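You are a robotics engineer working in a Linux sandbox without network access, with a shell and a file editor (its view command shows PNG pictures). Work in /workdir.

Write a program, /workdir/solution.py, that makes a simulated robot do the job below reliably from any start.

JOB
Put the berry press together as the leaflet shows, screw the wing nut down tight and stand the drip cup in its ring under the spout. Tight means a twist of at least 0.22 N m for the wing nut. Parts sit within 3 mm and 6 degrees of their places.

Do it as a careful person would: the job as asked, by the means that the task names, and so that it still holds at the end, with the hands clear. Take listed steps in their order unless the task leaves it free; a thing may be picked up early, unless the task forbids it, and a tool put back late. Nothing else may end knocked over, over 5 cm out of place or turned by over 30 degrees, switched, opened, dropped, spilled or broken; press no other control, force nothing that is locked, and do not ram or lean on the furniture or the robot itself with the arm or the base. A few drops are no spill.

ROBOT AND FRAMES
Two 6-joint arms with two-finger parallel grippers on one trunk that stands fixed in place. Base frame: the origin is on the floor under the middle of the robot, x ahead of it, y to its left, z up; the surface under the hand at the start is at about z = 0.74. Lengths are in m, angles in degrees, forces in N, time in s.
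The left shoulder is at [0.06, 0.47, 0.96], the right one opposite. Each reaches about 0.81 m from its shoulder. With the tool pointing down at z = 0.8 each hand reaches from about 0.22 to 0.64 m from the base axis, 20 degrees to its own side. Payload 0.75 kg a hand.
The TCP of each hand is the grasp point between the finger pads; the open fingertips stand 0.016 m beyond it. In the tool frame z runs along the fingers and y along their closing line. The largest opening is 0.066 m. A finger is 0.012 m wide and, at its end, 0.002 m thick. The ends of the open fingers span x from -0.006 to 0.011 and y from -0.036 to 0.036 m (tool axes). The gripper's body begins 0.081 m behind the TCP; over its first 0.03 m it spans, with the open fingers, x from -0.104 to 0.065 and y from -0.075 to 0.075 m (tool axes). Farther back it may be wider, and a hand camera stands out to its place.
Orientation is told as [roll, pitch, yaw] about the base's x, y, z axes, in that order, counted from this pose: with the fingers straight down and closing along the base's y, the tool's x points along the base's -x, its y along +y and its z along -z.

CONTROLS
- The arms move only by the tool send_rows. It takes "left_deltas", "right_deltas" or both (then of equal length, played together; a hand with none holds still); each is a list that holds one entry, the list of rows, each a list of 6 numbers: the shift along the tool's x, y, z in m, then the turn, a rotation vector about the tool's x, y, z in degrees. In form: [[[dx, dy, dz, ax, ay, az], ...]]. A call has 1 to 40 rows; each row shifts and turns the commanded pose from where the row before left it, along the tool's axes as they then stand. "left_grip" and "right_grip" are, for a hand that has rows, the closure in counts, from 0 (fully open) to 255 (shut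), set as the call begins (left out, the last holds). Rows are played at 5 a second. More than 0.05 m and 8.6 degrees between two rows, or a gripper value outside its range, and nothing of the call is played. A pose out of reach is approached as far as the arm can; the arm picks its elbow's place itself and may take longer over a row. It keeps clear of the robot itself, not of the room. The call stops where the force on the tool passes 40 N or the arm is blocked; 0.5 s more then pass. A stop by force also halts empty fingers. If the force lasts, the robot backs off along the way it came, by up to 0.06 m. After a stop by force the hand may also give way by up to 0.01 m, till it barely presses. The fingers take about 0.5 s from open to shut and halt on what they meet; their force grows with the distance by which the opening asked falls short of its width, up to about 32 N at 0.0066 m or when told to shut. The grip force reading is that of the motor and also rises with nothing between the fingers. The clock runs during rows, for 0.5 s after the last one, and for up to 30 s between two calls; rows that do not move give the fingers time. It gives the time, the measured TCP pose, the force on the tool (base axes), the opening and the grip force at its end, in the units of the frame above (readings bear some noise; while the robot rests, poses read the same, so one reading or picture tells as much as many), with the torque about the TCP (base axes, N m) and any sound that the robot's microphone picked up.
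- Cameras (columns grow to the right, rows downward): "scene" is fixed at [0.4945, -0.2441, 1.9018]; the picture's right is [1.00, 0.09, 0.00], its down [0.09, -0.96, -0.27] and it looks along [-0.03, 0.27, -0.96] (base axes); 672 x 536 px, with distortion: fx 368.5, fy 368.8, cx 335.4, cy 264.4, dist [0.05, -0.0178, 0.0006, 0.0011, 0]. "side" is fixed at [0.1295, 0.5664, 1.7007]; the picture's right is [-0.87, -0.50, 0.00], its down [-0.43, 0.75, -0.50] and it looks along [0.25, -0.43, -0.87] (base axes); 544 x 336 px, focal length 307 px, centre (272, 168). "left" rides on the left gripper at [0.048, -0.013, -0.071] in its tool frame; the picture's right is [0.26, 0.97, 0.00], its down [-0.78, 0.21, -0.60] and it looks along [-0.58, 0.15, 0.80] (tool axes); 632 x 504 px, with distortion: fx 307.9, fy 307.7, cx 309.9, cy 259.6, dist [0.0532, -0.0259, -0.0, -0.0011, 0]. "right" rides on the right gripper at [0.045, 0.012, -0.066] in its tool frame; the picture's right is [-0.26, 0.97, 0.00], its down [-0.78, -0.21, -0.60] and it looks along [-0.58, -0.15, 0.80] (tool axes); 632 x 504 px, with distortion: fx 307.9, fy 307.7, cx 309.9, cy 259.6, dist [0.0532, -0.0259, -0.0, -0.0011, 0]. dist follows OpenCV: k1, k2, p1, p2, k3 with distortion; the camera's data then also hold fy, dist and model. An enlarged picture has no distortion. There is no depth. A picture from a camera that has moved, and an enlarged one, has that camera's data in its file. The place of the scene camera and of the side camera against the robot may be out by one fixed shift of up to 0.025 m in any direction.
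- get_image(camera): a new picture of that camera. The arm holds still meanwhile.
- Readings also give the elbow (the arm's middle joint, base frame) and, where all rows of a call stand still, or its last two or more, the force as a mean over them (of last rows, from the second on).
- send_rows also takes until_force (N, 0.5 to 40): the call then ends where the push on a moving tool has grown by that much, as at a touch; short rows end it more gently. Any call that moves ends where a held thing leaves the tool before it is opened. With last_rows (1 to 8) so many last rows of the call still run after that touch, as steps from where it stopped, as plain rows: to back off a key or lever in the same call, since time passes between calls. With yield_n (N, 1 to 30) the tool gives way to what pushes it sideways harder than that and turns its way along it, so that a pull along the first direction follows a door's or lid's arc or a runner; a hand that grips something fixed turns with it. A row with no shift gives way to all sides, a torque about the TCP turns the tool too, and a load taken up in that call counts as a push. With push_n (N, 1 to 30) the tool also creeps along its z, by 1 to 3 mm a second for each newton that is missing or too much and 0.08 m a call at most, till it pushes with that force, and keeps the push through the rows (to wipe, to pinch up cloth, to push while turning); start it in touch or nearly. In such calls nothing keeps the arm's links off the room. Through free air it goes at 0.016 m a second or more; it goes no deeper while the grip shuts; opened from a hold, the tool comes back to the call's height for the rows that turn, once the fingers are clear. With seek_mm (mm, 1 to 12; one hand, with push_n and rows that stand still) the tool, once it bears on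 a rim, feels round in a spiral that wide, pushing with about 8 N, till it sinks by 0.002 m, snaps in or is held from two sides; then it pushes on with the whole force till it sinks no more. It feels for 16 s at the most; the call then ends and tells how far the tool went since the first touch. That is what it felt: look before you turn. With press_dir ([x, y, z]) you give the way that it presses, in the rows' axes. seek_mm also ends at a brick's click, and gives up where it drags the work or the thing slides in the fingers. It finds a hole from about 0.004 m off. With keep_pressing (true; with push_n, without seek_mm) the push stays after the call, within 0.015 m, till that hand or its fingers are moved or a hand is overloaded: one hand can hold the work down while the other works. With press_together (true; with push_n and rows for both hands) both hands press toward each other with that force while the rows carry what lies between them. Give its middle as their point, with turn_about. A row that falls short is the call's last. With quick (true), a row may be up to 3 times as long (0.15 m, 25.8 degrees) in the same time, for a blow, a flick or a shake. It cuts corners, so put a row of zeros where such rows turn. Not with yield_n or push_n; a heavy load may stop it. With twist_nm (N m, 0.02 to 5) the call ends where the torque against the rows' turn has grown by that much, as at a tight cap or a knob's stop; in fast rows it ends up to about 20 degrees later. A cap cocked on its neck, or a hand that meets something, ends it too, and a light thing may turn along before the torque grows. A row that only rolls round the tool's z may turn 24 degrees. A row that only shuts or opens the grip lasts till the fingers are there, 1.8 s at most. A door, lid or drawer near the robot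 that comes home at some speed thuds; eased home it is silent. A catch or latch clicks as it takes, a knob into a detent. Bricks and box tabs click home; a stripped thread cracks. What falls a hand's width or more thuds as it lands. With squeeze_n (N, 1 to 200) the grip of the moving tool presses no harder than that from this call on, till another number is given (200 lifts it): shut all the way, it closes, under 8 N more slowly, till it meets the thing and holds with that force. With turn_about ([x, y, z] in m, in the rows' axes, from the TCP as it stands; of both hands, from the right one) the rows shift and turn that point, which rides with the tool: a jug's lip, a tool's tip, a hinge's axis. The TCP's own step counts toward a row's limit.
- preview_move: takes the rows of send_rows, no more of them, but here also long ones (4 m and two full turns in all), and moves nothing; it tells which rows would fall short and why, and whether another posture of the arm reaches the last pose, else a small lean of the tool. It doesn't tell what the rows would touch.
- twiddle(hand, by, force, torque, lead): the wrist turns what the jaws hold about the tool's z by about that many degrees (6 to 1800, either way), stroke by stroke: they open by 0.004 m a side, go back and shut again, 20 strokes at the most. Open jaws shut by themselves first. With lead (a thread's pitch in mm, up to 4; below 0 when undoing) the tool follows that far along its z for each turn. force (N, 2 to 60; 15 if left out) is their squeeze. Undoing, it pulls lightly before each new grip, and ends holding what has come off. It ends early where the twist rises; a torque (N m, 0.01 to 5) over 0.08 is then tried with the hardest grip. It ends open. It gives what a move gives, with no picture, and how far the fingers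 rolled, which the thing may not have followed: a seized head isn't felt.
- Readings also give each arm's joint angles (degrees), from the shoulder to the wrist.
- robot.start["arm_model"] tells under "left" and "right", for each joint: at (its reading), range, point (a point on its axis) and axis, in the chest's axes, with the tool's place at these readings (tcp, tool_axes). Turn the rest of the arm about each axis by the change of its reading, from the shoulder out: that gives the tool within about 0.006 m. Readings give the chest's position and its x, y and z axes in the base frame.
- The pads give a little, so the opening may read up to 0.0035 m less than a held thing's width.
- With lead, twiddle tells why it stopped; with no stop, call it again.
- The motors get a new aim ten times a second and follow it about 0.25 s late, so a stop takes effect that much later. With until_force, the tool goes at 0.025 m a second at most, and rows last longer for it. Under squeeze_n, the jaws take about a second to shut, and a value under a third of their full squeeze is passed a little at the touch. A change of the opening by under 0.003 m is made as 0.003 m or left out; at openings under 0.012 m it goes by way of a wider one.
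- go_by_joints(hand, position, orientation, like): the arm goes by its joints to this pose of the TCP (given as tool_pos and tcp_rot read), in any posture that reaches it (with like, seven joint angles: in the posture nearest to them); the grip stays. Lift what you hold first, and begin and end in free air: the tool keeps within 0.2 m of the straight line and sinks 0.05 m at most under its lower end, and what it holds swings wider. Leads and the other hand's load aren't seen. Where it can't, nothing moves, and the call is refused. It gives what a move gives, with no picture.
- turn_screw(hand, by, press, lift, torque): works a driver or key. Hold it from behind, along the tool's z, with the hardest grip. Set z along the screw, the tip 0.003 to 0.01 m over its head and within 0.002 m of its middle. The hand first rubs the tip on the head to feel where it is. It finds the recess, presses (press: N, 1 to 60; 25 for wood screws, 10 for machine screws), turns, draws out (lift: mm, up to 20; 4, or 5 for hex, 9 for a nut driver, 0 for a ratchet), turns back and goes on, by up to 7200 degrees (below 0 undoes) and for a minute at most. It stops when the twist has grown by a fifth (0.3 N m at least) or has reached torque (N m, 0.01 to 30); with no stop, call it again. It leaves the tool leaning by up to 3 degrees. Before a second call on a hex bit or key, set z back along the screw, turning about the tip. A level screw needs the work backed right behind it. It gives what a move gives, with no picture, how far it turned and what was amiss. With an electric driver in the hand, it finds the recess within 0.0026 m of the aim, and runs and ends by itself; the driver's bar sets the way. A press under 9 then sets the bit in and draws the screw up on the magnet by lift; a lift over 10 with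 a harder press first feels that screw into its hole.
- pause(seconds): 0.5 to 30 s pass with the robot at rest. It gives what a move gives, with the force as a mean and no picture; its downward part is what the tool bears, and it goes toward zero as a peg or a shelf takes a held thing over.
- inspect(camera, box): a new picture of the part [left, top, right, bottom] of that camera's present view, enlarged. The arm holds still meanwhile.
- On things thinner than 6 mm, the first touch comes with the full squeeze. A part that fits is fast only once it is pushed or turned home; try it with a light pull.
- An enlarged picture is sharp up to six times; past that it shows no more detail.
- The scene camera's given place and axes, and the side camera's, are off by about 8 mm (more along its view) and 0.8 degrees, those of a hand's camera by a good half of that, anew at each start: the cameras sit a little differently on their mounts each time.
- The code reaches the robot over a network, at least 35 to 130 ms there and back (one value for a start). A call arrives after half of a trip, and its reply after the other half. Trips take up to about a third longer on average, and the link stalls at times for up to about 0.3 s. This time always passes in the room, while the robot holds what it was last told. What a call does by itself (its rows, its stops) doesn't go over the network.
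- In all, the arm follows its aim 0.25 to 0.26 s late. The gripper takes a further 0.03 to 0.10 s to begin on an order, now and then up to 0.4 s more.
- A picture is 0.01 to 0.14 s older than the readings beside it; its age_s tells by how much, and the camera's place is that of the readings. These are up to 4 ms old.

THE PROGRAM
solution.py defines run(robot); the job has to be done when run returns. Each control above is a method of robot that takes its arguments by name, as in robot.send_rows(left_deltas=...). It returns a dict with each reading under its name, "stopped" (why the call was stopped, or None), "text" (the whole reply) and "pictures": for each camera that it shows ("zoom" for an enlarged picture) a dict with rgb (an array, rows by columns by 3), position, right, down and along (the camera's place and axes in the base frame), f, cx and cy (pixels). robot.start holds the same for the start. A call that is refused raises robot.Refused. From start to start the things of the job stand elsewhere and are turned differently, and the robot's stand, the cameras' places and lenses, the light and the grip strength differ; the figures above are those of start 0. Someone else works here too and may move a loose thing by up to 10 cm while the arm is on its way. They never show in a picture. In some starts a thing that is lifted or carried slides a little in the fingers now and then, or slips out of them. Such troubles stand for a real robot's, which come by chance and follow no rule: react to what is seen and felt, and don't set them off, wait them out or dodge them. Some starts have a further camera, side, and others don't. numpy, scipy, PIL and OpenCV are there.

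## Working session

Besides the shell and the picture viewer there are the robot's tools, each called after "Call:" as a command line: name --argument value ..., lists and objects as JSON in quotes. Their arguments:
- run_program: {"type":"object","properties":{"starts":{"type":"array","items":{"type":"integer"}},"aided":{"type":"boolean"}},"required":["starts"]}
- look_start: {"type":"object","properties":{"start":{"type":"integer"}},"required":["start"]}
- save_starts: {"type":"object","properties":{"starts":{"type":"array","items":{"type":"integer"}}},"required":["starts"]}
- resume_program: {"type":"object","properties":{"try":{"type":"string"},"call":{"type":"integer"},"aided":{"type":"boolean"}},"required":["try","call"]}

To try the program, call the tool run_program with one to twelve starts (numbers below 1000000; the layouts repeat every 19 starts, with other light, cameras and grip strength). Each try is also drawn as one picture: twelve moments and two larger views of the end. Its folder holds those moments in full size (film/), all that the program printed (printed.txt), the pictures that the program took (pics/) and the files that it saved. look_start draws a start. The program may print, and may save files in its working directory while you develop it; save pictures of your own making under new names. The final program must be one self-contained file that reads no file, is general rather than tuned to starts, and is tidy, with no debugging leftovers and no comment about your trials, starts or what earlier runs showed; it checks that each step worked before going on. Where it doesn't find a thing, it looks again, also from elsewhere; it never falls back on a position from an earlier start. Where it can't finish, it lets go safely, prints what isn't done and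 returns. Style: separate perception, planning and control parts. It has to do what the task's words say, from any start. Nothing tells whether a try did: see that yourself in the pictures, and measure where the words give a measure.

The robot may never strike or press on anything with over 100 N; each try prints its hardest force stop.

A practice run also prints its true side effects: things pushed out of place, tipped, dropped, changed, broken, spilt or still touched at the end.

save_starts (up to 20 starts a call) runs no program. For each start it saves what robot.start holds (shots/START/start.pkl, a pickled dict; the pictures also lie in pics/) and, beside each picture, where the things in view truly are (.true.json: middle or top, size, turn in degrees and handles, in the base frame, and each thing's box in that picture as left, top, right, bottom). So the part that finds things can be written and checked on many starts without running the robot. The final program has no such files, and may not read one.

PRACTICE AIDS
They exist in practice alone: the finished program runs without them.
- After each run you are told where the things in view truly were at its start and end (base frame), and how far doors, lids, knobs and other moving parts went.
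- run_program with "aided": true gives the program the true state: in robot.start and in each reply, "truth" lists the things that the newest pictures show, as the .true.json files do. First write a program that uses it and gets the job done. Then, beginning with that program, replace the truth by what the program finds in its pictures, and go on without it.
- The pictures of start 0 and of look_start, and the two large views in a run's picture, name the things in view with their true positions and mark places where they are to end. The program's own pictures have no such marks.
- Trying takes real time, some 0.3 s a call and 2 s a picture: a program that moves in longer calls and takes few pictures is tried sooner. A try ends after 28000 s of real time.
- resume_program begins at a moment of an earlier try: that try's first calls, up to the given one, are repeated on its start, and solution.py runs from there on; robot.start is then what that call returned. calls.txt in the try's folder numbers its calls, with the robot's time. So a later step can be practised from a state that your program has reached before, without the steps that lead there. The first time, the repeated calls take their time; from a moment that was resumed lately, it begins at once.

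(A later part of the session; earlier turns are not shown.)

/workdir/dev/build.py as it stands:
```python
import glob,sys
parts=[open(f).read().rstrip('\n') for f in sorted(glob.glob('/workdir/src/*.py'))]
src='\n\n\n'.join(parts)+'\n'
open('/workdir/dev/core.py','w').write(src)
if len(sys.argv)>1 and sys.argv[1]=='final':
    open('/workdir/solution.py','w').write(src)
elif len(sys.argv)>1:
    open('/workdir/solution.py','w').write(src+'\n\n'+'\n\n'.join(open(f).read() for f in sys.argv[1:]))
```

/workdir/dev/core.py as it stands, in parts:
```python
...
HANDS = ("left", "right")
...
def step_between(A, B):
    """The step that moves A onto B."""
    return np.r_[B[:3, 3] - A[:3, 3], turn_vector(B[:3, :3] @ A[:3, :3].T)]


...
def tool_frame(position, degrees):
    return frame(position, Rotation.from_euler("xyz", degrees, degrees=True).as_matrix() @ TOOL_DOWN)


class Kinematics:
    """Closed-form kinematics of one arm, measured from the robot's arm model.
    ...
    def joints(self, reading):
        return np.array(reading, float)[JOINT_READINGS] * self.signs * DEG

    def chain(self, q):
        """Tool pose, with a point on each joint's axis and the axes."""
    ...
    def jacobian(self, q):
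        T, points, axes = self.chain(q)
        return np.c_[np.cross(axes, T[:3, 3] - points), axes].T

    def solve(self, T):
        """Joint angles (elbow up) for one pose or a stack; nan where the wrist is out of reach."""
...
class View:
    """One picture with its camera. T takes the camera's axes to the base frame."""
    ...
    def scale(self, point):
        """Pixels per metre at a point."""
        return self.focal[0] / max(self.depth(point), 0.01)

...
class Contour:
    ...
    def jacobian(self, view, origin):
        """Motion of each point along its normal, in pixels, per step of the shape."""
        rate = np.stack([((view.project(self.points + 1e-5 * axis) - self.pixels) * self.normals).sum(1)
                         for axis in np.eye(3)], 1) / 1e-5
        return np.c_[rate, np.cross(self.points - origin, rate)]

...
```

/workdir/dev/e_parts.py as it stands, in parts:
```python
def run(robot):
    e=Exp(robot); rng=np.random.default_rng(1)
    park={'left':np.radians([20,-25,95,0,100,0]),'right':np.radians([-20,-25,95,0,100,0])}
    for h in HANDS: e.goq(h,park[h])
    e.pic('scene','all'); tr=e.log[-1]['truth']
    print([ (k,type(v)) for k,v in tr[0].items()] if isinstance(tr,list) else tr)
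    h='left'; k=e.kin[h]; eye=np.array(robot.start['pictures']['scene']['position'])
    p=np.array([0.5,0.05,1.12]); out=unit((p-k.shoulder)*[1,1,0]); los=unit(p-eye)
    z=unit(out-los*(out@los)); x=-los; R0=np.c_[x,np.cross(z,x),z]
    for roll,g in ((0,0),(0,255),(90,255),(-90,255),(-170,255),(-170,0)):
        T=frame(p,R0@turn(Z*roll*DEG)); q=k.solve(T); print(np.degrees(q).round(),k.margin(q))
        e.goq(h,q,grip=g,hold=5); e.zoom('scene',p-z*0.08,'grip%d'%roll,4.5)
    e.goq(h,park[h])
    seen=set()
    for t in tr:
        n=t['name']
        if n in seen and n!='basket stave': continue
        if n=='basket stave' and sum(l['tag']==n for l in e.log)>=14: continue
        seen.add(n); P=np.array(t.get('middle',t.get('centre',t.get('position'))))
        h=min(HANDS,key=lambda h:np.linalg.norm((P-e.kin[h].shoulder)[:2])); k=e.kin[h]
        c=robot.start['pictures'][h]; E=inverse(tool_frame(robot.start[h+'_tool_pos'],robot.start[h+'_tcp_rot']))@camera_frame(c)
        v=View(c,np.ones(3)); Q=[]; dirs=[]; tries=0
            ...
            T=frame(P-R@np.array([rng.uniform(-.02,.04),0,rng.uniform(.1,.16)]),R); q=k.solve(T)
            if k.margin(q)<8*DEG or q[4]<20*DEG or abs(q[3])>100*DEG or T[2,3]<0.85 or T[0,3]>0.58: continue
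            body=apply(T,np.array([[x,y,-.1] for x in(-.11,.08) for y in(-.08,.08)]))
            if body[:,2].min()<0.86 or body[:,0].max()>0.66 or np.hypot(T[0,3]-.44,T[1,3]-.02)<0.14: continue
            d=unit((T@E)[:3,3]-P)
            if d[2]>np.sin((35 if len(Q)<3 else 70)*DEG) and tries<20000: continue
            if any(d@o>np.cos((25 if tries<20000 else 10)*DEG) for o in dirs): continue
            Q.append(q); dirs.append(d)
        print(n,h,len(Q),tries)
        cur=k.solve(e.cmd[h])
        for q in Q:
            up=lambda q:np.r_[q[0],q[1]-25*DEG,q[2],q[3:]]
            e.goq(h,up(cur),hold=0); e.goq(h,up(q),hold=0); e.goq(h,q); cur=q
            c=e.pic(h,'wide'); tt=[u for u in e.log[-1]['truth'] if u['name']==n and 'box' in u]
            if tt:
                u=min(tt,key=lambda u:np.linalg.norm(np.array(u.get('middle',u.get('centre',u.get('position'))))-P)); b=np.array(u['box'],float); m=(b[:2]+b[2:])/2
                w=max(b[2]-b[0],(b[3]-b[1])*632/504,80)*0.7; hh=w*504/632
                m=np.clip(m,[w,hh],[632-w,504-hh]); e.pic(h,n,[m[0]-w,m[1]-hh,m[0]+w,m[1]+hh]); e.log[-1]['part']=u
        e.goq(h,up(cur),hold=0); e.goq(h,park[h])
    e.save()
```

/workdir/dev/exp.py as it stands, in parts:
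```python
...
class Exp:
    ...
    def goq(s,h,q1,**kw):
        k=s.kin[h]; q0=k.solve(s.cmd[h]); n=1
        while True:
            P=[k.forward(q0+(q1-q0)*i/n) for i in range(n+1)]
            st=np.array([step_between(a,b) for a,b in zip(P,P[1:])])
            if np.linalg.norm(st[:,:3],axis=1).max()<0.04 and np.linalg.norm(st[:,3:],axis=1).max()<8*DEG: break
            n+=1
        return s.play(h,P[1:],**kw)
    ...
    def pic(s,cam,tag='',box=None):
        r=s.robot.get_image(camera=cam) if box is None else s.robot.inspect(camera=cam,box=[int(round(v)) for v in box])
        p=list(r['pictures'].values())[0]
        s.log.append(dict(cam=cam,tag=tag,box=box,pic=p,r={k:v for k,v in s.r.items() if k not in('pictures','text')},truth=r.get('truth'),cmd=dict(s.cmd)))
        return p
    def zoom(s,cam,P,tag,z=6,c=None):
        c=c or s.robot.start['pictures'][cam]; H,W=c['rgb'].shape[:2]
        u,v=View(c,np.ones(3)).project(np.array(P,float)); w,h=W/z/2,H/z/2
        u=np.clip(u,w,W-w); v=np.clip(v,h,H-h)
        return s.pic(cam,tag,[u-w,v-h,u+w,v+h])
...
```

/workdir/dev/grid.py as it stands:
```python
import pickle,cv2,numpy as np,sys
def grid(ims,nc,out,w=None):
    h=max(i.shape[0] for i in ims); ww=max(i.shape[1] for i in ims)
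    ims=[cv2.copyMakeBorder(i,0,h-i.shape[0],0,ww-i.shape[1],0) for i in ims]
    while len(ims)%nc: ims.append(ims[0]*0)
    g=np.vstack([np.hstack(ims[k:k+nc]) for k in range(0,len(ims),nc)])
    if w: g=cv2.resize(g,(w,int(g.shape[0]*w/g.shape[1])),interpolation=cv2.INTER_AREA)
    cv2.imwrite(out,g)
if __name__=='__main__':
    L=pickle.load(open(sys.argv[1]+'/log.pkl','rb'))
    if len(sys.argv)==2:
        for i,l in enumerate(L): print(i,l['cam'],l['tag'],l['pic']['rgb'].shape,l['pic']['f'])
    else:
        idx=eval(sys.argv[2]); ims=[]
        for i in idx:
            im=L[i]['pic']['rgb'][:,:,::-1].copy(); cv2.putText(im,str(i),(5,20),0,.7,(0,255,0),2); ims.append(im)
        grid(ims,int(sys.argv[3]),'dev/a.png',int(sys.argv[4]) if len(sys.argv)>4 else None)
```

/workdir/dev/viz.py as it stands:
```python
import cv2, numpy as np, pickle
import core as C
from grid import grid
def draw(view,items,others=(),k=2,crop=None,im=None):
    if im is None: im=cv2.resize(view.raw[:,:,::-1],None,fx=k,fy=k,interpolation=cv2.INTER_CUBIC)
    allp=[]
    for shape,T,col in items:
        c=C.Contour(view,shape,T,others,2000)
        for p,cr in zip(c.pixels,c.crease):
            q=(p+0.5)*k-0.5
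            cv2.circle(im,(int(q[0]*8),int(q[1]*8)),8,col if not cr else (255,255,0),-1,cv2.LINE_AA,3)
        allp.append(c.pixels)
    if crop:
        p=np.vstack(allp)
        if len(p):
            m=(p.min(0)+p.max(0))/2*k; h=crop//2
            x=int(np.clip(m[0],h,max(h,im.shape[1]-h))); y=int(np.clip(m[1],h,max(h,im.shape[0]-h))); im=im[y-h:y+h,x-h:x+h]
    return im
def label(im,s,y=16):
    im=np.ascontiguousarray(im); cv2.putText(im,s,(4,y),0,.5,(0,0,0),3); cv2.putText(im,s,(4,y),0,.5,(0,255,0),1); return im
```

View /workdir/dev/a.png

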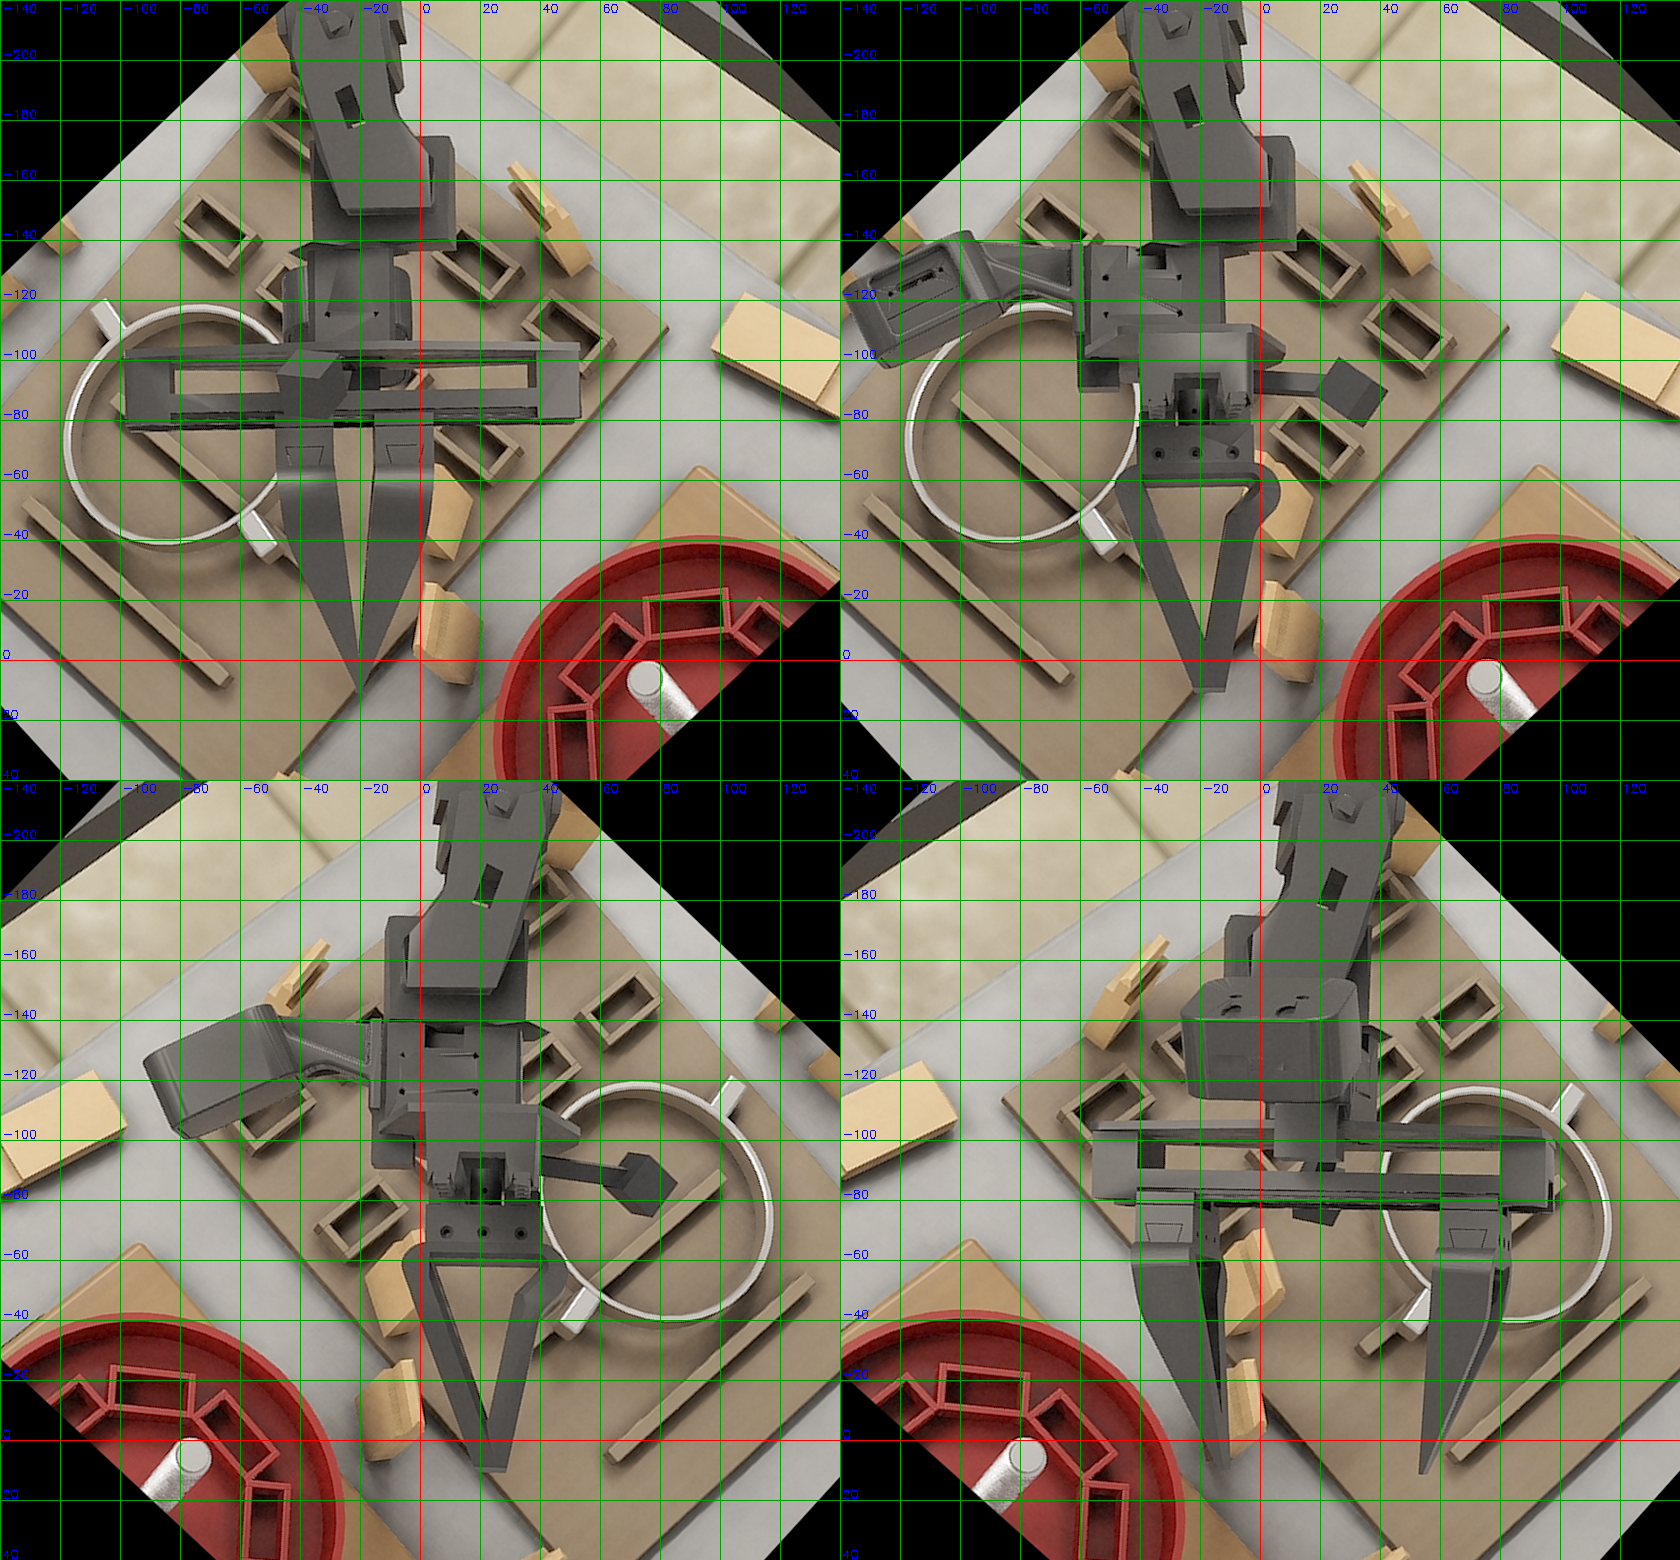

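```bash
cd /workdir && python3 - <<'EOF'
import pickle,cv2,sys
sys.path.insert(0,'dev')
from viz import *
for run in ('007_start0','007_start18'):
    L=pickle.load(open(f'runs/{run}/log.pkl','rb'))
    print(len(L),[(i,l['tag']) for i,l in enumerate(L) if l['tag']!='wide'][7:])
    l=L[8]; print(l['truth'])
EOF
```

```text
97 []
[{'name': 'sieve disc', 'centre': [0.364, -0.259, 0.759], 'size': [0.084, 0.084, 0.022], 'yaw': -87.0, 'tilt': 0, 'foot_top_z': [0.748, 0.77]}, {'name': 'basket stave', 'centre': [0.495, 0.483, 0.779], 'size': [0.014, 0.032, 0.078], 'yaw': 95.0, 'tilt': 0, 'foot_top_z': [0.74, 0.818]}, {'name': 'basket stave', 'centre': [0.304, 0.435, 0.787], 'size': [0.014, 0.032, 0.078], 'yaw': 130.0, 'tilt': 0, 'foot_top_z': [0.748, 0.826]}, {'name': 'basket stave', 'centre': [0.443, 0.488, 0.779], 'size': [0.014, 0.032, 0.078], 'yaw': -163.0, 'tilt': 0, 'foot_top_z': [0.74, 0.818]}, {'name': 'basket stave', 'centre': [0.264, 0.124, 0.747], 'size': [0.014, 0.032, 0.078], 'yaw': -60.0, 'tilt': 90, 'foot_top_z': [0.74, 0.754]}, {'name': 'basket stave', 'centre': [0.289, 0.254, 0.787], 'size': [0.014, 0.032, 0.078], 'yaw': -168.0, 'tilt': 0, 'foot_top_z': [0.748, 0.826]}, {'name': 'basket stave', 'centre': [0.577, 0.146, 0.779], 'size': [0.014, 0.032, 0.078], 'yaw': -1.0, 'tilt': 0, 'foot_top_z': [0.74, 0.818]}, {'name': 'basket stave', 'centre': [0.475, 0.157, 0.779], 'size': [0.014, 0.032, 0.078], 'yaw': 58.0, 'tilt': 0, 'foot_top_z': [0.74, 0.818]}, {'name': 'basket stave', 'centre': [0.433, 0.202, 0.787], 'size': [0.014, 0.032, 0.078], 'yaw': 66.0, 'tilt': 0, 'foot_top_z': [0.748, 0.826]}, {'name': 'steel hoop', 'centre': [0.481, 0.342, 0.761], 'size': [0.176, 0.129, 0.014], 'yaw': -77.0, 'tilt': 4, 'foot_top_z': [0.748, 0.774]}, {'name': 'press plate', 'centre':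 [0.371, -0.382, 0.778], 'size': [0.088, 0.088, 0.06], 'yaw': -87.0, 'tilt': 0, 'foot_top_z': [0.748, 0.808]}, {'name': 'spacer block', 'centre': [0.597, -0.09, 0.745], 'size': [0.05, 0.05, 0.011], 'yaw': 79.0, 'tilt': 0, 'foot_top_z': [0.74, 0.751]}, {'name': 'spacer block', 'centre': [0.63, -0.207, 0.752], 'size': [0.05, 0.05, 0.011], 'yaw': -165.0, 'tilt': 16, 'foot_top_z': [0.739, 0.765]}, {'name': 'thrust washer', 'centre': [0.482, -0.401, 0.76], 'size': [0.036, 0.036, 0.008], 'yaw': -87.0, 'tilt': 0, 'foot_top_z': [0.756, 0.764]}, {'name': 'drip cup', 'centre': [0.392, -0.511, 0.757], 'size': [0.054, 0.053, 0.034], 'yaw': -129.0, 'tilt': 0, 'foot_top_z': [0.74, 0.774]}, {'name': 'wing nut', 'centre': [0.521, -0.326, 0.76], 'size': [0.092, 0.032, 0.024], 'yaw': -168.0, 'tilt': 0, 'foot_top_z': [0.748, 0.772]}]
91 []
[{'name': 'sieve disc', 'centre': [0.337, -0.263, 0.759], 'size': [0.084, 0.084, 0.022], 'yaw': -6.0, 'tilt': 0, 'foot_top_z': [0.748, 0.77]}, {'name': 'basket stave', 'centre': [0.296, 0.047, 0.779], 'size': [0.014, 0.032, 0.078], 'yaw': -147.0, 'tilt': 0, 'foot_top_z': [0.74, 0.818]}, {'name': 'basket stave', 'centre': [0.293, 0.274, 0.787], 'size': [0.014, 0.032, 0.078], 'yaw': 2.0, 'tilt': 0, 'foot_top_z': [0.748, 0.826]}, {'name': 'basket stave', 'centre': [0.344, 0.286, 0.787], 'size': [0.014, 0.032, 0.078], 'yaw': 68.0, 'tilt': 0, 'foot_top_z': [0.748, 0.826]}, {'name': 'basket stave', 'centre': [0.291, 0.439, 0.787], 'size': [0.014, 0.032, 0.078], 'yaw': 171.0, 'tilt': 0, 'foot_top_z': [0.748, 0.826]}, {'name': 'basket stave', 'centre': [0.359, 0.496, 0.779], 'size': [0.014, 0.032, 0.078], 'yaw': 143.0, 'tilt': 0, 'foot_top_z': [0.74, 0.818]}, {'name': 'basket stave', 'centre': [0.42, 0.221, 0.787], 'size': [0.014, 0.032, 0.078], 'yaw': 72.0, 'tilt':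 0, 'foot_top_z': [0.748, 0.826]}, {'name': 'basket stave', 'centre': [0.289, 0.508, 0.779], 'size': [0.014, 0.032, 0.078], 'yaw': 88.0, 'tilt': 0, 'foot_top_z': [0.74, 0.818]}, {'name': 'basket stave', 'centre': [0.301, 0.154, 0.779], 'size': [0.014, 0.032, 0.078], 'yaw': -46.0, 'tilt': 0, 'foot_top_z': [0.74, 0.818]}, {'name': 'steel hoop', 'centre': [0.593, 0.341, 0.759], 'size': [0.176, 0.129, 0.014], 'yaw': 48.0, 'tilt': 10, 'foot_top_z': [0.732, 0.785]}, {'name': 'press plate', 'centre': [0.334, -0.372, 0.778], 'size': [0.088, 0.088, 0.06], 'yaw': -89.0, 'tilt': 0, 'foot_top_z': [0.748, 0.808]}, {'name': 'spacer block', 'centre': [0.342, -0.497, 0.745], 'size': [0.05, 0.05, 0.011], 'yaw': -143.0, 'tilt': 0, 'foot_top_z': [0.74, 0.751]}, {'name': 'spacer block', 'centre': [0.443, -0.317, 0.753], 'size': [0.05, 0.05, 0.011], 'yaw': -89.0, 'tilt': 0, 'foot_top_z': [0.748, 0.759]}, {'name': 'thrust washer', 'centre': [0.445, -0.395, 0.76], 'size': [0.036, 0.036, 0.008], 'yaw': -89.0, 'tilt': 0, 'foot_top_z': [0.756, 0.764]}, {'name': 'drip cup', 'centre': [0.468, -0.555, 0.757], 'size': [0.054, 0.053, 0.034], 'yaw': 167.0, 'tilt': 0, 'foot_top_z': [0.74, 0.774]}, {'name': 'wing nut', 'centre': [0.759, -0.33, 0.752], 'size': [0.092, 0.032, 0.024], 'yaw': -126.0, 'tilt': 0, 'foot_top_z': [0.74, 0.764]}]
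```

```bash
cd /workdir && python3 - <<'EOF'
import re
s=open('dev/e_parts.py').read()
a=s.index("    h='left'; k=e.kin[h]; eye"); b=s.index("    seen=set()")
s=s[:a]+s[b:]
s=s.replace("    print([ (k,type(v)) for k,v in tr[0].items()] if isinstance(tr,list) else tr)\n","")
s=s.replace(">=14",">=12").replace("        print(n,h,len(Q),tries)\n","")
a=s.index("            c=e.pic(h,'wide')"); b=s.index("        e.goq(h,up(cur),hold=0); e.goq(h,park[h])")
s=s[:a]+"            c=e.pic(h,'wide'); vv=View(c,np.ones(3)); e.zoom(h,P,n,min(4,504/((max(t['size'])+0.05)*vv.scale(P))),c); e.log[-1]['part']=t\n"+s[b:]
s=s.replace("e.goq(h,up(cur),hold=0); e.goq(h,up(q),hold=0); e.goq(h,q); cur=q","e.goq(h,up(cur),hold=0); e.goq(h,up(q),hold=0); e.goq(h,q); cur=q")
open('dev/e_parts.py','w').write(s)
EOF
python3 dev/build.py dev/exp.py dev/e_parts.py
```

```text
(no output)
```

Call:
run_program --starts '[0,7]' --aided true

```text
start 0: the program crashed; ended at 226 s after 116 calls; force stops 0; side effects: none; picture: runs/008_start0/film.png
truly, at the start (base frame, m): sieve disc middle [0.364, -0.259, 0.759], turned -87.0 degrees; basket stave middle [0.495, 0.483, 0.779], turned 95.0 degrees; basket stave middle [0.304, 0.435, 0.787], turned 130.0 degrees; basket stave middle [0.443, 0.488, 0.779], turned -163.0 degrees; basket stave middle [0.264, 0.124, 0.747], turned -60.0 degrees; basket stave middle [0.289, 0.254, 0.787], turned -168.0 degrees; basket stave middle [0.577, 0.146, 0.779], turned -1.0 degrees; basket stave middle [0.475, 0.157, 0.779], turned 58.0 degrees; basket stave middle [0.433, 0.202, 0.787], turned 66.0 degrees; steel hoop middle [0.481, 0.342, 0.761], turned -77.0 degrees; press plate middle [0.371, -0.382, 0.778], turned -87.0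 degrees; spacer block middle [0.597, -0.09, 0.745], turned 79.0 degrees; spacer block middle [0.63, -0.207, 0.752], turned -165.0 degrees; thrust washer middle [0.482, -0.401, 0.76], turned -87.0 degrees; drip cup middle [0.392, -0.511, 0.757], turned -129.0 degrees; wing nut middle [0.521, -0.326, 0.76], turned -168.0 degrees
truly, at the end (base frame, m): sieve disc middle [0.364, -0.259, 0.759], turned -87.0 degrees; basket stave middle [0.495, 0.483, 0.779], turned 95.0 degrees; basket stave middle [0.304, 0.435, 0.787], turned 130.0 degrees; basket stave middle [0.443, 0.488, 0.779], turned -163.0 degrees; basket stave middle [0.264, 0.124, 0.747], turned -60.0 degrees; basket stave middle [0.289, 0.254, 0.787], turned -168.0 degrees; basket stave middle [0.577, 0.146, 0.779], turned -1.0 degrees; basket stave middle [0.475, 0.157, 0.779], turned 58.0 degrees; basket stave middle [0.433, 0.202, 0.787], turned 66.0 degrees; steel hoop middle [0.481, 0.342, 0.761], turned -77.0 degrees; press plate middle [0.371, -0.382, 0.778], turned -87.0 degrees; spacer block middle [0.597, -0.09, 0.745], turned 79.0 degrees; spacer block middle [0.63, -0.207, 0.752], turned -165.0 degrees; thrust washer middle [0.482, -0.401, 0.76], turned -87.0 degrees; drip cup middle [0.392, -0.511, 0.757], turned -129.0 degrees; wing nut middle [0.521, -0.326, 0.76], turned -168.0 degrees
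Traceback (most recent call last):
  File "solution.py", line 718, in run
    c=e.pic(h,'wide'); vv=View(c,np.ones(3)); e.zoom(h,P,n,min(4,504/((max(t['size'])+0.05)*vv.scale(P))),c); e.log[-1]['part']=t
                                              ~~~~~~^^^^^^^^^^^^^^^^^^^^^^^^^^^^^^^^^^^^^^^^^^^^^^^^^^^^^^^^
  File "solution.py", line 685, in zoom
    return s.pic(cam,tag,[u-w,v-h,u+w,v+h])
           ~~~~~^^^^^^^^^^^^^^^^^^^^^^^^^^^
  File "solution.py", line 677, in pic
    r=s.robot.get_image(camera=cam) if box is None else s.robot.inspect(camera=cam,box=[int(round(v)) for v in box])
                                                        ~~~~~~~~~~~~~~~^^^^^^^^^^^^^^^^^^^^^^^^^^^^^^^^^^^^^^^^^^^^^
Refused: -48 is not a number from 0 to 632

start 7: the program crashed; ended at 203 s after 114 calls; force stops 0; side effects: bp stave3 is still touched; picture: runs/008_start7/film.png
truly, at the start (base frame, m): sieve disc middle [0.353, -0.328, 0.759], turned -94.0 degrees; basket stave middle [0.245, 0.394, 0.787], turned -15.0 degrees; basket stave middle [0.611, 0.143, 0.747], turned 168.0 degrees; basket stave middle [0.467, 0.424, 0.787], turned 154.0 degrees; basket stave middle [0.247, 0.031, 0.779], turned 7.0 degrees; basket stave middle [0.425, 0.289, 0.787], turned 62.0 degrees; basket stave middle [0.225, -0.028, 0.779], turned 143.0 degrees; basket stave middle [0.323, 0.104, 0.755], turned -84.0 degrees; basket stave middle [0.523, 0.07, 0.747], turned -107.0 degrees; steel hoop middle [0.568, 0.32, 0.759], turned 4.0 degrees; press plate middle [0.352, -0.505, 0.778], turned 119.0 degrees; spacer block middle [0.482, -0.315, 0.753], turned -80.0 degrees; spacer block middle [0.458, -0.406, 0.753], turned -94.0 degrees; thrust washer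 middle [0.452, -0.484, 0.76], turned -94.0 degrees; drip cup middle [0.588, -0.459, 0.765], turned 48.0 degrees; wing nut middle [0.591, -0.287, 0.76], turned 97.0 degrees
truly, at the end (base frame, m): sieve disc middle [0.353, -0.328, 0.759], turned -94.0 degrees; basket stave middle [0.245, 0.394, 0.787], turned -15.0 degrees; basket stave middle [0.611, 0.143, 0.747], turned 168.0 degrees; basket stave middle [0.471, 0.421, 0.787], turned 155.0 degrees; basket stave middle [0.247, 0.031, 0.779], turned 7.0 degrees; basket stave middle [0.425, 0.289, 0.787], turned 62.0 degrees; basket stave middle [0.225, -0.028, 0.779], turned 143.0 degrees; basket stave middle [0.323, 0.104, 0.755], turned -84.0 degrees; basket stave middle [0.523, 0.07, 0.747], turned -107.0 degrees; steel hoop middle [0.568, 0.32, 0.759], turned 4.0 degrees; press plate middle [0.352, -0.505, 0.778], turned 119.0 degrees; spacer block middle [0.482, -0.315, 0.753], turned -80.0 degrees; spacer block middle [0.458, -0.406, 0.753], turned -94.0 degrees; thrust washer middle [0.452, -0.484, 0.76], turned -94.0 degrees; drip cup middle [0.588, -0.459, 0.765], turned 48.0 degrees; wing nut middle [0.591, -0.287, 0.76], turned 97.0 degrees
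Traceback (most recent call last):
  File "solution.py", line 718, in run
    c=e.pic(h,'wide'); vv=View(c,np.ones(3)); e.zoom(h,P,n,min(4,504/((max(t['size'])+0.05)*vv.scale(P))),c); e.log[-1]['part']=t
                                              ~~~~~~^^^^^^^^^^^^^^^^^^^^^^^^^^^^^^^^^^^^^^^^^^^^^^^^^^^^^^^^
  File "solution.py", line 685, in zoom
    return s.pic(cam,tag,[u-w,v-h,u+w,v+h])
           ~~~~~^^^^^^^^^^^^^^^^^^^^^^^^^^^
  File "solution.py", line 677, in pic
    r=s.robot.get_image(camera=cam) if box is None else s.robot.inspect(camera=cam,box=[int(round(v)) for v in box])
                                                        ~~~~~~~~~~~~~~~^^^^^^^^^^^^^^^^^^^^^^^^^^^^^^^^^^^^^^^^^^^^^
Refused: -848 is not a number from 0 to 632
```

```bash
cd /workdir && tail -n 14 runs/008_start7/calls.txt | cut -c1-300; python3 - <<'EOF'
import pickle,sys
sys.path.insert(0,'dev')
from core import *
M=pickle.load(open('runs/007_start0/moves.pkl','rb'))
S=pickle.load(open('shots/0/start.pkl','rb'))
K={h:Kinematics(S['arm_model'][h],S['chest position']) for h in HANDS}
print(np.degrees(K['left'].low).round(),np.degrees(K['left'].high).round())
last={h:0 for h in HANDS}
for i,m in enumerate(M):
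    h=m['h']; T=tool_frame(m['r'][h+'_tool_pos'],m['r'][h+'_tcp_rot']); st=step_between(m['cmd'],T)
    d=np.linalg.norm(st[:3])
    if abs(d-last[h])>0.012 or m['r']['stopped']: print(i,h,(st[:3]*1000).round(),np.degrees(st[3:]).round(),np.degrees(K[h].solve(m['cmd'])).round(),np.degrees(K[h].joints(m['r'][h+'_joint angles'])).round(),m['r']['stopped'])
    last[h]=d
EOF
```

```text
100 177.6 s send_rows
101 182.5 s send_rows
102 184.9 s send_rows
103 185.0 s get_image
104 185.2 s inspect
105 187.0 s send_rows
106 189.6 s send_rows
107 192.1 s send_rows
108 192.2 s get_image
109 192.3 s inspect
110 194.2 s send_rows
111 200.5 s send_rows
112 202.9 s send_rows
113 203.0 s get_image
[-175. -104.   19. -175.    8. -175.] [175.  70. 178. 175. 126. 175.]
54 left [14. 21. 46.] [ 22. -11.  -0.] [ 63. -32. 167. -49.  60. 141.] [ 62. -56. 167. -50.  59. 141.] None
56 left [-17. -34.  52.] [ 18. -10.   0.] [ 16.   7.  91. -20. 107. 154.] [  3.  -6.  92.  -8. 103. 140.] None
59 left [-13. -31.  13.] [19. -9.  0.] [-25. -26. 120.  14.  75. -80.] [ -49.  -21.  120.   37.   86. -103.] None
62 left [ -8. -20.  47.] [19. -9. -0.] [ 18. -25. 130. -20.  63. 137.] [ -4. -36. 130.   7.  60. 110.] None
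65 left [ -9. -23.  30.] [ 18. -10.  -0.] [ -0. -46. 141.  -6.  53.  91.] [-40. -48. 141.  38.  64.  46.] None
68 left [-40. -74.  49.] [ 18. -10.  -0.] [ 20. -25.  95.  -0. 100.   0.] [-27. -35.  96.  30. 108. -33.] None
69 left [ 12. -66.  -6.] [14.  3.  1.] [ 20. -50.  95.   0. 100.  -0.] [-67. -39.  96.  48. 125. -56.] None
70 left [  7.   4. -26.] [13.  3.  2.] [-33. -23. 141.  67.  47. -97.] [ -36.  -12.  140.   74.   56. -101.] None
73 left [ 4. -5. -5.] [14.  3.  1.] [ 36. -37. 159. -96.  39. 126.] [ 23. -40. 159. -98.  20. 133.] None
74 left [-4. 22. -0.] [13.  3.  2.] [ 36. -12. 159. -96.  39. 126.] [ 32. -17. 159. -97.  25. 131.] None
75 left [ 3. -3. -5.] [13.  3.  2.] [ 36. -37. 159. -96.  39. 126.] [ 23. -40. 159. -98.  20. 132.] None
77 left [-4. 28.  8.] [13.  3.  1.] [ 41.  24. 110. -48.  75. 131.] [ 40.  19. 110. -39.  69. 124.] None
78 left [ 1. -4.  3.] [13.  3.  1.] [ 41.  -1. 110. -48.  75. 131.] [ 35.  -6. 110. -36.  68. 123.] None
79 left [  8. -10. -16.] [13.  4.  2.] [ 13. -27. 128. -19.  36.   3.] [ -0. -24. 128.  15.  35. -26.] None
83 left [-6. 34. -9.] [13.  3.  2.] [ 12.  44.  66. -13. 102. -55.] [ 12.  45.  66.  -2. 101. -62.] None
85 left [ 6. -8. -1.] [13.  4.  1.] [ 33.  -4. 104. -34.  75. -93.] [  24.   -6.  103.  -18.   70. -105.] None
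86 left [-4. 25.  8.] [13.  3.  2.] [ 33.  21. 104. -34.  75. -93.] [  31.   17.  103.  -22.   70. -103.] None
87 left [  5. -10.  -3.] [13.  4.  2.] [ 33.  -4. 104. -34.  75. -93.] [  24.   -6.  103.  -19.   70. -105.] None
88 left [ 13. -41.  -4.] [13.  4.  2.] [ 20. -25.  95.  -0. 100.   0.] [ -4. -23.  96.  18. 102. -20.] None
89 left [ 16. -65.  -7.] [14.  3.  1.] [ 20. -50.  95.   0. 100.  -0.] [-65. -39.  96.  47. 124. -55.] None
93 left [ 15.  -0. -96.] [14.  3.  2.] [-31.  20.  71. -33.  98. 137.] [-34.  30.  71. -24.  95. 132.] None
95 left [  17.   -1. -106.] [15.  4.  2.] [-31.  20.  71. -33.  98. 137.] [-34.  32.  70. -24.  96. 133.] None
97 left [11.  1. -0.] [-2.  4.  3.] [ -97.   20.  118.   51.   64. -115.] [ -94.   18.  118.   48.   61. -113.] None
98 left [21.  6. -8.] [-0.  4.  2.] [ -97.   -5.  118.   51.   64. -115.] [ -92.   -6.  118.   47.   60. -112.] None
100 left [ 11.  10. -12.] [-1.  4.  2.] [ -58.   40.   73.   -2.   89. -114.] [ -54.   41.   72.   -6.   89. -111.] None
101 left [ 23.  10. -23.] [0. 5. 2.] [ -58.   15.   73.   -2.   89. -114.] [ -53.   18.   72.   -6.   90. -111.] None
103 left [17.  7. -5.] [-1.  4.  2.] [-80.  27.  89.  23.  79. -20.] [-76.  27.  89.  20.  78. -17.] None
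104 left [ 25.   5. -19.] [1. 4. 2.] [-80.   2.  89.  23.  79. -20.] [-74.   4.  89.  19.  78. -17.] None
107 left [ 23.  10. -20.] [-0.  5.  2.] [-44. -17. 119. -26.  47. 150.] [-38. -13. 119. -32.  49. 156.] None
112 left [ 22.  13. -34.] [-0.  6.  2.] [-27.  22.  62. -15. 114. 131.] [-24.  29.  61. -17. 115. 132.] None
113 left [ 19.   7. -18.] [0. 5. 2.] [ -74.    4.  100.   32.   90. -154.] [ -69.    6.   99.   28.   88. -151.] None
118 left [ 20.   9. -31.] [1. 5. 2.] [ -54.   24.   64.   10.  112. -162.] [ -50.   28.   63.    7.  111. -160.] None
120 left [  8.   8. -10.] [-1.  4.  3.] [-67.  23.  95.  21.  89.  60.] [-63.  24.  95.  18.  88.  63.] None
121 left [ 21.   9. -22.] [0. 5. 2.] [-67.  -2.  95.  21.  89.  60.] [-61.   1.  95.  18.  88.  64.] None
132 left [ 24.  16. -43.] [-1.  6.  2.] [-21.  -2. 110. -75.  22. 136.] [-18.   3. 109. -77.  24. 136.] None
135 left [ 30.  18. -43.] [-0.  5.  2.] [ -50.    7.   98.   77.   42. -119.] [ -45.   11.   97.   73.   38. -118.] None
137 left [  9.  17. -32.] [-1.  5.  3.] [ -39.   31.   76.   18.   58. -130.] [ -35.   34.   75.   14.   57. -128.] None
138 left [ 30.  17. -46.] [-0.  6.  2.] [ -39.    6.   76.   18.   58. -130.] [ -34.   11.   75.   12.   57. -127.] None
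139 left [ 22.  19. -34.] [-0.  4.  2.] [ -16.    7.   89.  -47.   46. -165.] [ -13.   12.   88.  -49.   48. -164.] None
141 left [ 22.  21. -44.] [-1.  6.  2.] [ -16.    7.   89.  -47.   46. -165.] [ -13.   12.   89.  -50.   48. -164.] None
143 left [  9.  16. -35.] [-1.  5.  2.] [-42.  29.  84.  27.  46. 128.] [-39.  33.  83.  22.  45. 130.] None
144 left [ 28.  17. -45.] [0. 6. 2.] [-42.   4.  84.  27.  46. 128.] [-37.   9.  84.  20.  45. 131.] None
147 left [ 33.  18. -49.] [0. 6. 2.] [-38.  10.  69.  11.  59.  52.] [-33.  15.  69.   6.  59.  55.] None
148 left [ 16.  12. -25.] [-2.  5.  2.] [ 20. -25.  95.  -0. 100.   0.] [ 21. -20.  95.   0.  99.  -1.] None
152 left [ 27.  12. -28.] [-0.  5.  2.] [-59. -12. 124.  76.  35. -62.] [-53.  -8. 123.  71.  30. -59.] None
155 left [ 20.  16. -38.] [-0.  5.  2.] [-19.  -7. 119. -73.  33. 114.] [-15.  -1. 119. -76.  34. 115.] None
158 left [ 24.  19. -46.] [-1.  6.  2.] [-11.  14.  80. -45.  74.  98.] [ -8.  21.  78. -46.  76.  98.] None
160 left [  9.  12. -23.] [-1.  4.  2.] [-44.  10. 108.   8.  40.  96.] [-40.  13. 108.   2.  40. 100.] None
161 left [ 25.  17. -27.] [-0.  5.  2.] [-44. -15. 108.   8.  40.  96.] [-37. -12. 108.  -0.  39. 103.] None
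164 left [ 25.  18. -44.] [-1.  6.  2.] [ -17.   10.   75.  -31.   77. -121.] [ -13.   16.   74.  -33.   78. -120.] None
167 left [ 24.  17. -45.] [-0.  6.  2.] [ -28.   30.   37.  -15.  100. -149.] [ -24.   34.   39.  -18.   99. -148.] None
168 left [ 14.  12. -25.] [-2.  5.  3.] [ 20. -25.  95.  -0. 100.   0.] [ 22. -20.  96.  -0. 100.  -1.] None
175 left [ 20.  18. -41.] [-1.  6.  2.] [ -8.   2.  95. -41.  70. 138.] [ -5.   9.  94. -42.  71. 139.] None
177 left [  8.  12. -21.] [-1.  4.  3.] [ -70.   27.  100.   54.   75. -117.] [ -67.   28.  100.   51.   72. -116.] None
181 left [ 25.  18. -43.] [-0.  6.  2.] [ -25.   15.   62.  -14.   94. -164.] [ -21.   21.   62.  -17.   94. -162.] None
183 left [  3.  13. -29.] [-1.  5.  2.] [-11.  21. 104. -41.  59. -27.] [ -8.  26. 103. -42.  60. -26.] None
184 left [ 18.  17. -39.] [-1.  5.  2.] [-11.  -4. 104. -41.  59. -27.] [ -7.   2. 104. -43.  60. -25.] None
187 left [ 27.  12. -38.] [0. 6. 2.] [ -40.   22.   51.    9.  105. -151.] [ -36.   28.   48.    5.  106. -150.] None
188 left [ 16.  13. -24.] [-2.  5.  3.] [ 20. -25.  95.   0. 100.  -0.] [ 21. -19.  95.   0. 100.  -1.] None
199 left [  6.  20. -40.] [-1.  5.  3.] [  10.    9.   85.  -32.   83. -115.] [  12.   14.   86.  -32.   82. -114.] None
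201 left [ 11.  21. -48.] [-1.  6.  2.] [  10.    9.   85.  -32.   83. -115.] [  12.   16.   85.  -32.   82. -114.] None
204 left [ 16.  17. -50.] [-1.  6.  2.] [-16.  13.  67.  -2.  89. 162.] [-12.  18.  68.  -4.  88. 163.] None
205 left [ 15.  15. -31.] [-1.  5.  3.] [-38. -15. 117.  30.  47.  74.] [-32. -11. 117.  24.  46.  78.] None
235 right [  3.   3. -15.] [-1.  2.  0.] [ 41.  22.  53. -12.  63.  91.] [ 41.  24.  53. -11.  63.  90.] None
241 right [  3.  -3. -15.] [-0.  1.  0.] [ 24.  13.  81.  50.  39. -99.] [  23.   14.   82.   51.   40. -101.] None
```

```bash
cd /workdir && cat > dev/lag.py <<'EOF'
import pickle,sys
sys.path.insert(0,'dev')
from core import *
np.set_printoptions(linewidth=160,precision=3,suppress=True)
S=pickle.load(open('shots/0/start.pkl','rb'))
K={h:Kinematics(S['arm_model'][h],S['chest position']) for h in HANDS}
for run in ('006_start18','006_start7','006_start3'):
  M=pickle.load(open(f'runs/{run}/moves.pkl','rb'))
  for h in HANDS:
    D=[];TA=[];G=[]
    for m in M:
        r=m['r']
        if m['h']!=h or h+'_mean force' not in r: continue
        T=tool_frame(r[h+'_tool_pos'],r[h+'_tcp_rot']); k=K[h]; q=k.solve(T); J=k.jacobian(q)
        d=k.solve(m['cmd'])-q
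        if np.abs(d).max()>0.05: continue
        D.append(d); TA.append(J.T@np.r_[r[h+'_mean force'],r[h+'_wrist_torque']])
        _,p,a=k.chain(q); G.append(np.c_[[np.cross(a,x-p)[:,2] for x in (p[2],p[3],T[:3,3])]].T)
    D=np.degrees(D);TA=np.array(TA);G=np.array(G)
    print(run,h,len(D),'mean',D.mean(0),'sd',D.std(0))
    for j in range(6):
        A=np.c_[TA[:,j],np.ones(len(D))]; c=np.linalg.lstsq(A,D[:,j],rcond=None)[0]
        A2=np.c_[TA[:,j],G[:,j]]; c2=np.linalg.lstsq(A2,D[:,j],rcond=1e-3)[0]
        print('   ',j,'tau sd',TA[:,j].std().round(2),c,(D[:,j]-A@c).std().round(3),c2,(D[:,j]-A2@c2).std().round(3))
print(M[5]['r'])
EOF
python3 dev/lag.py
```

```text
006_start18 left 39 mean [-0.299 -0.101 -0.026  0.173 -0.137 -0.313] sd [0.744 0.588 0.643 0.647 0.342 0.596]
    0 tau sd 0.52 [-0.031 -0.298] 0.744 [-0.061  0.     0.     0.   ] 0.744
    1 tau sd 0.99 [-0.053 -0.088] 0.586 [-0.034  1.238 -1.586  1.439] 0.575
    2 tau sd 2.35 [-0.068 -0.035] 0.623 [-0.064  0.     1.386 -1.089] 0.622
    3 tau sd 0.21 [-0.414  0.172] 0.642 [-0.508  0.     0.    -2.279] 0.62
    4 tau sd 1.66 [ 0.003 -0.137] 0.342 [-0.    -0.312  0.     1.011] 0.342
    5 tau sd 0.04 [ 1.853 -0.31 ] 0.59 [4.374 2.686 0.    0.   ] 0.525
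006_start18 right 39 mean [ 0.377 -0.252  0.193 -0.307 -0.148  0.187] sd [0.678 0.567 0.674 0.651 0.387 0.5  ]
    0 tau sd 0.66 [0.121 0.401] 0.673 [-0.043  0.     0.     0.   ] 0.682
    1 tau sd 0.84 [ 0.033 -0.266] 0.567 [0.107 0.32  0.027 0.586] 0.562
    2 tau sd 2.49 [-0.013  0.196] 0.674 [-0.031 -0.    -7.972  6.306] 0.623
    3 tau sd 0.24 [ 0.702 -0.314] 0.628 [ 0.528  0.     0.    -2.125] 0.61
    4 tau sd 1.86 [-0.069 -0.13 ] 0.366 [-0.065 -0.665  0.    -1.395] 0.367
    5 tau sd 0.04 [-3.098  0.233] 0.486 [-0.61   0.637  0.    -0.   ] 0.49
006_start7 left 39 mean [-0.543 -0.105 -0.309  0.428 -0.13  -0.45 ] sd [0.971 0.689 0.619 0.591 0.331 0.81 ]
    0 tau sd 0.56 [ 0.081 -0.544] 0.97 [0.063 0.    0.    0.   ] 0.97
    1 tau sd 0.78 [-0.124 -0.047] 0.683 [-0.068  1.422 -1.934  1.608] 0.674
    2 tau sd 2.19 [-0.125 -0.282] 0.556 [-0.126  0.     0.589  0.331] 0.555
    3 tau sd 0.2 [0.233 0.428] 0.589 [ 0.031  0.     0.    -1.98 ] 0.583
    4 tau sd 1.57 [ 0.015 -0.132] 0.33 [ 0.01  -0.261  0.     1.023] 0.331
    5 tau sd 0.04 [ 1.291 -0.459] 0.809 [0.443 2.586 0.    0.   ] 0.783
006_start7 right 39 mean [ 0.104 -0.18  -0.091  0.063  0.012  0.093] sd [0.535 0.713 0.618 0.637 0.32  0.435]
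    0 tau sd 0.67 [0.004 0.104] 0.535 [0.003 0.    0.    0.   ] 0.535
    1 tau sd 0.61 [-0.189 -0.132] 0.703 [ 0.04   3.158 -3.869  3.349] 0.663
    2 tau sd 1.97 [-0.083 -0.099] 0.595 [-0.1    0.    -2.382  2.407] 0.589
    3 tau sd 0.18 [-0.625  0.073] 0.627 [-0.695  0.     0.    -2.2  ] 0.611
    4 tau sd 1.61 [0.026 0.011] 0.317 [0.022 0.2   0.    0.847] 0.315
    5 tau sd 0.04 [-0.292  0.093] 0.435 [-0.293  0.483  0.    -0.   ] 0.432
006_start3 left 39 mean [-0.421 -0.148 -0.09   0.294 -0.199 -0.342] sd [0.651 0.529 0.521 0.532 0.278 0.569]
    0 tau sd 0.48 [ 0.415 -0.451] 0.621 [0.275 0.    0.    0.   ] 0.624
    1 tau sd 0.68 [ 0.317 -0.311] 0.482 [ 0.306 -1.604  2.264 -1.018] 0.481
    2 tau sd 2.39 [-0.13  -0.017] 0.418 [-0.156 -0.    -6.791  6.028] 0.356
    3 tau sd 0.18 [0.195 0.301] 0.531 [-0.396  0.     0.    -2.094] 0.542
    4 tau sd 1.66 [ 0.029 -0.21 ] 0.274 [ 0.041 -0.991  0.    -1.913] 0.271
    5 tau sd 0.04 [-0.49  -0.345] 0.568 [ 1.491  1.164  0.    -0.   ] 0.577
006_start3 right 39 mean [ 0.338 -0.075 -0.441 -0.286  0.069  0.358] sd [0.681 0.621 0.51  0.689 0.358 0.557]
    0 tau sd 0.78 [0.137 0.359] 0.673 [0.052 0.    0.    0.   ] 0.676
    1 tau sd 0.68 [ 0.247 -0.156] 0.598 [ 0.294  0.698 -3.613  3.487] 0.58
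    2 tau sd 2.3 [-0.128 -0.423] 0.416 [-0.135  0.    -0.548  1.742] 0.408
    3 tau sd 0.21 [-0.082 -0.284] 0.689 [-0.757  0.     0.    -3.832] 0.653
    4 tau sd 1.83 [0.041 0.064] 0.35 [ 0.044  0.167  0.    -0.532] 0.349
    5 tau sd 0.04 [-2.733  0.389] 0.548 [1.486 1.749 0.    0.   ] 0.54
{'stopped': None, 'time_s': 20.0, 'left_tool_pos': [0.3142, 0.1891, 1.0109], 'left_tcp_rot': [24.0, 11.0, -160.4], 'left_contact_force': [2.8, -3.0, -0.2], 'left_mean force': [3.84, -3.67, 0.9], 'left_wrist_torque': [-0.2, -0.1, 0.01], 'left_width': 0.066, 'left_gripper_force': 0.0, 'left_joint angles': [48.0, -11.1, 0.0, 115.8, -0.5, 49.1, -114.5], 'left_elbow': [0.06, 0.4699, 1.2661], 'right_tool_pos': [0.2915, -0.5561, 1.158], 'right_tcp_rot': [1.2, -9.5, -20.1], 'right_contact_force': [3.2, -0.1, 1.5], 'right_mean force': [3.43, -0.89, 1.87], 'right_wrist_torque': [-0.06, -0.14, 0.01], 'right_width': 0.066, 'right_gripper_force': 0.1, 'right_joint angles': [-21.5, -24.3, 0.0, 95.4, 1.4, 99.5, -1.2], 'right_elbow': [-0.0051, -0.4452, 1.2581], "left joints allow a turn about the tool's z of": [60.0, -290.0], 'chest position': [0.0001, -0.0001, 0.9601], 'chest axes': [[1.0, 0.0, 0.0], [0.0, 1.0, 0.0], [0.0, 0.0, 1.0]]}
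```

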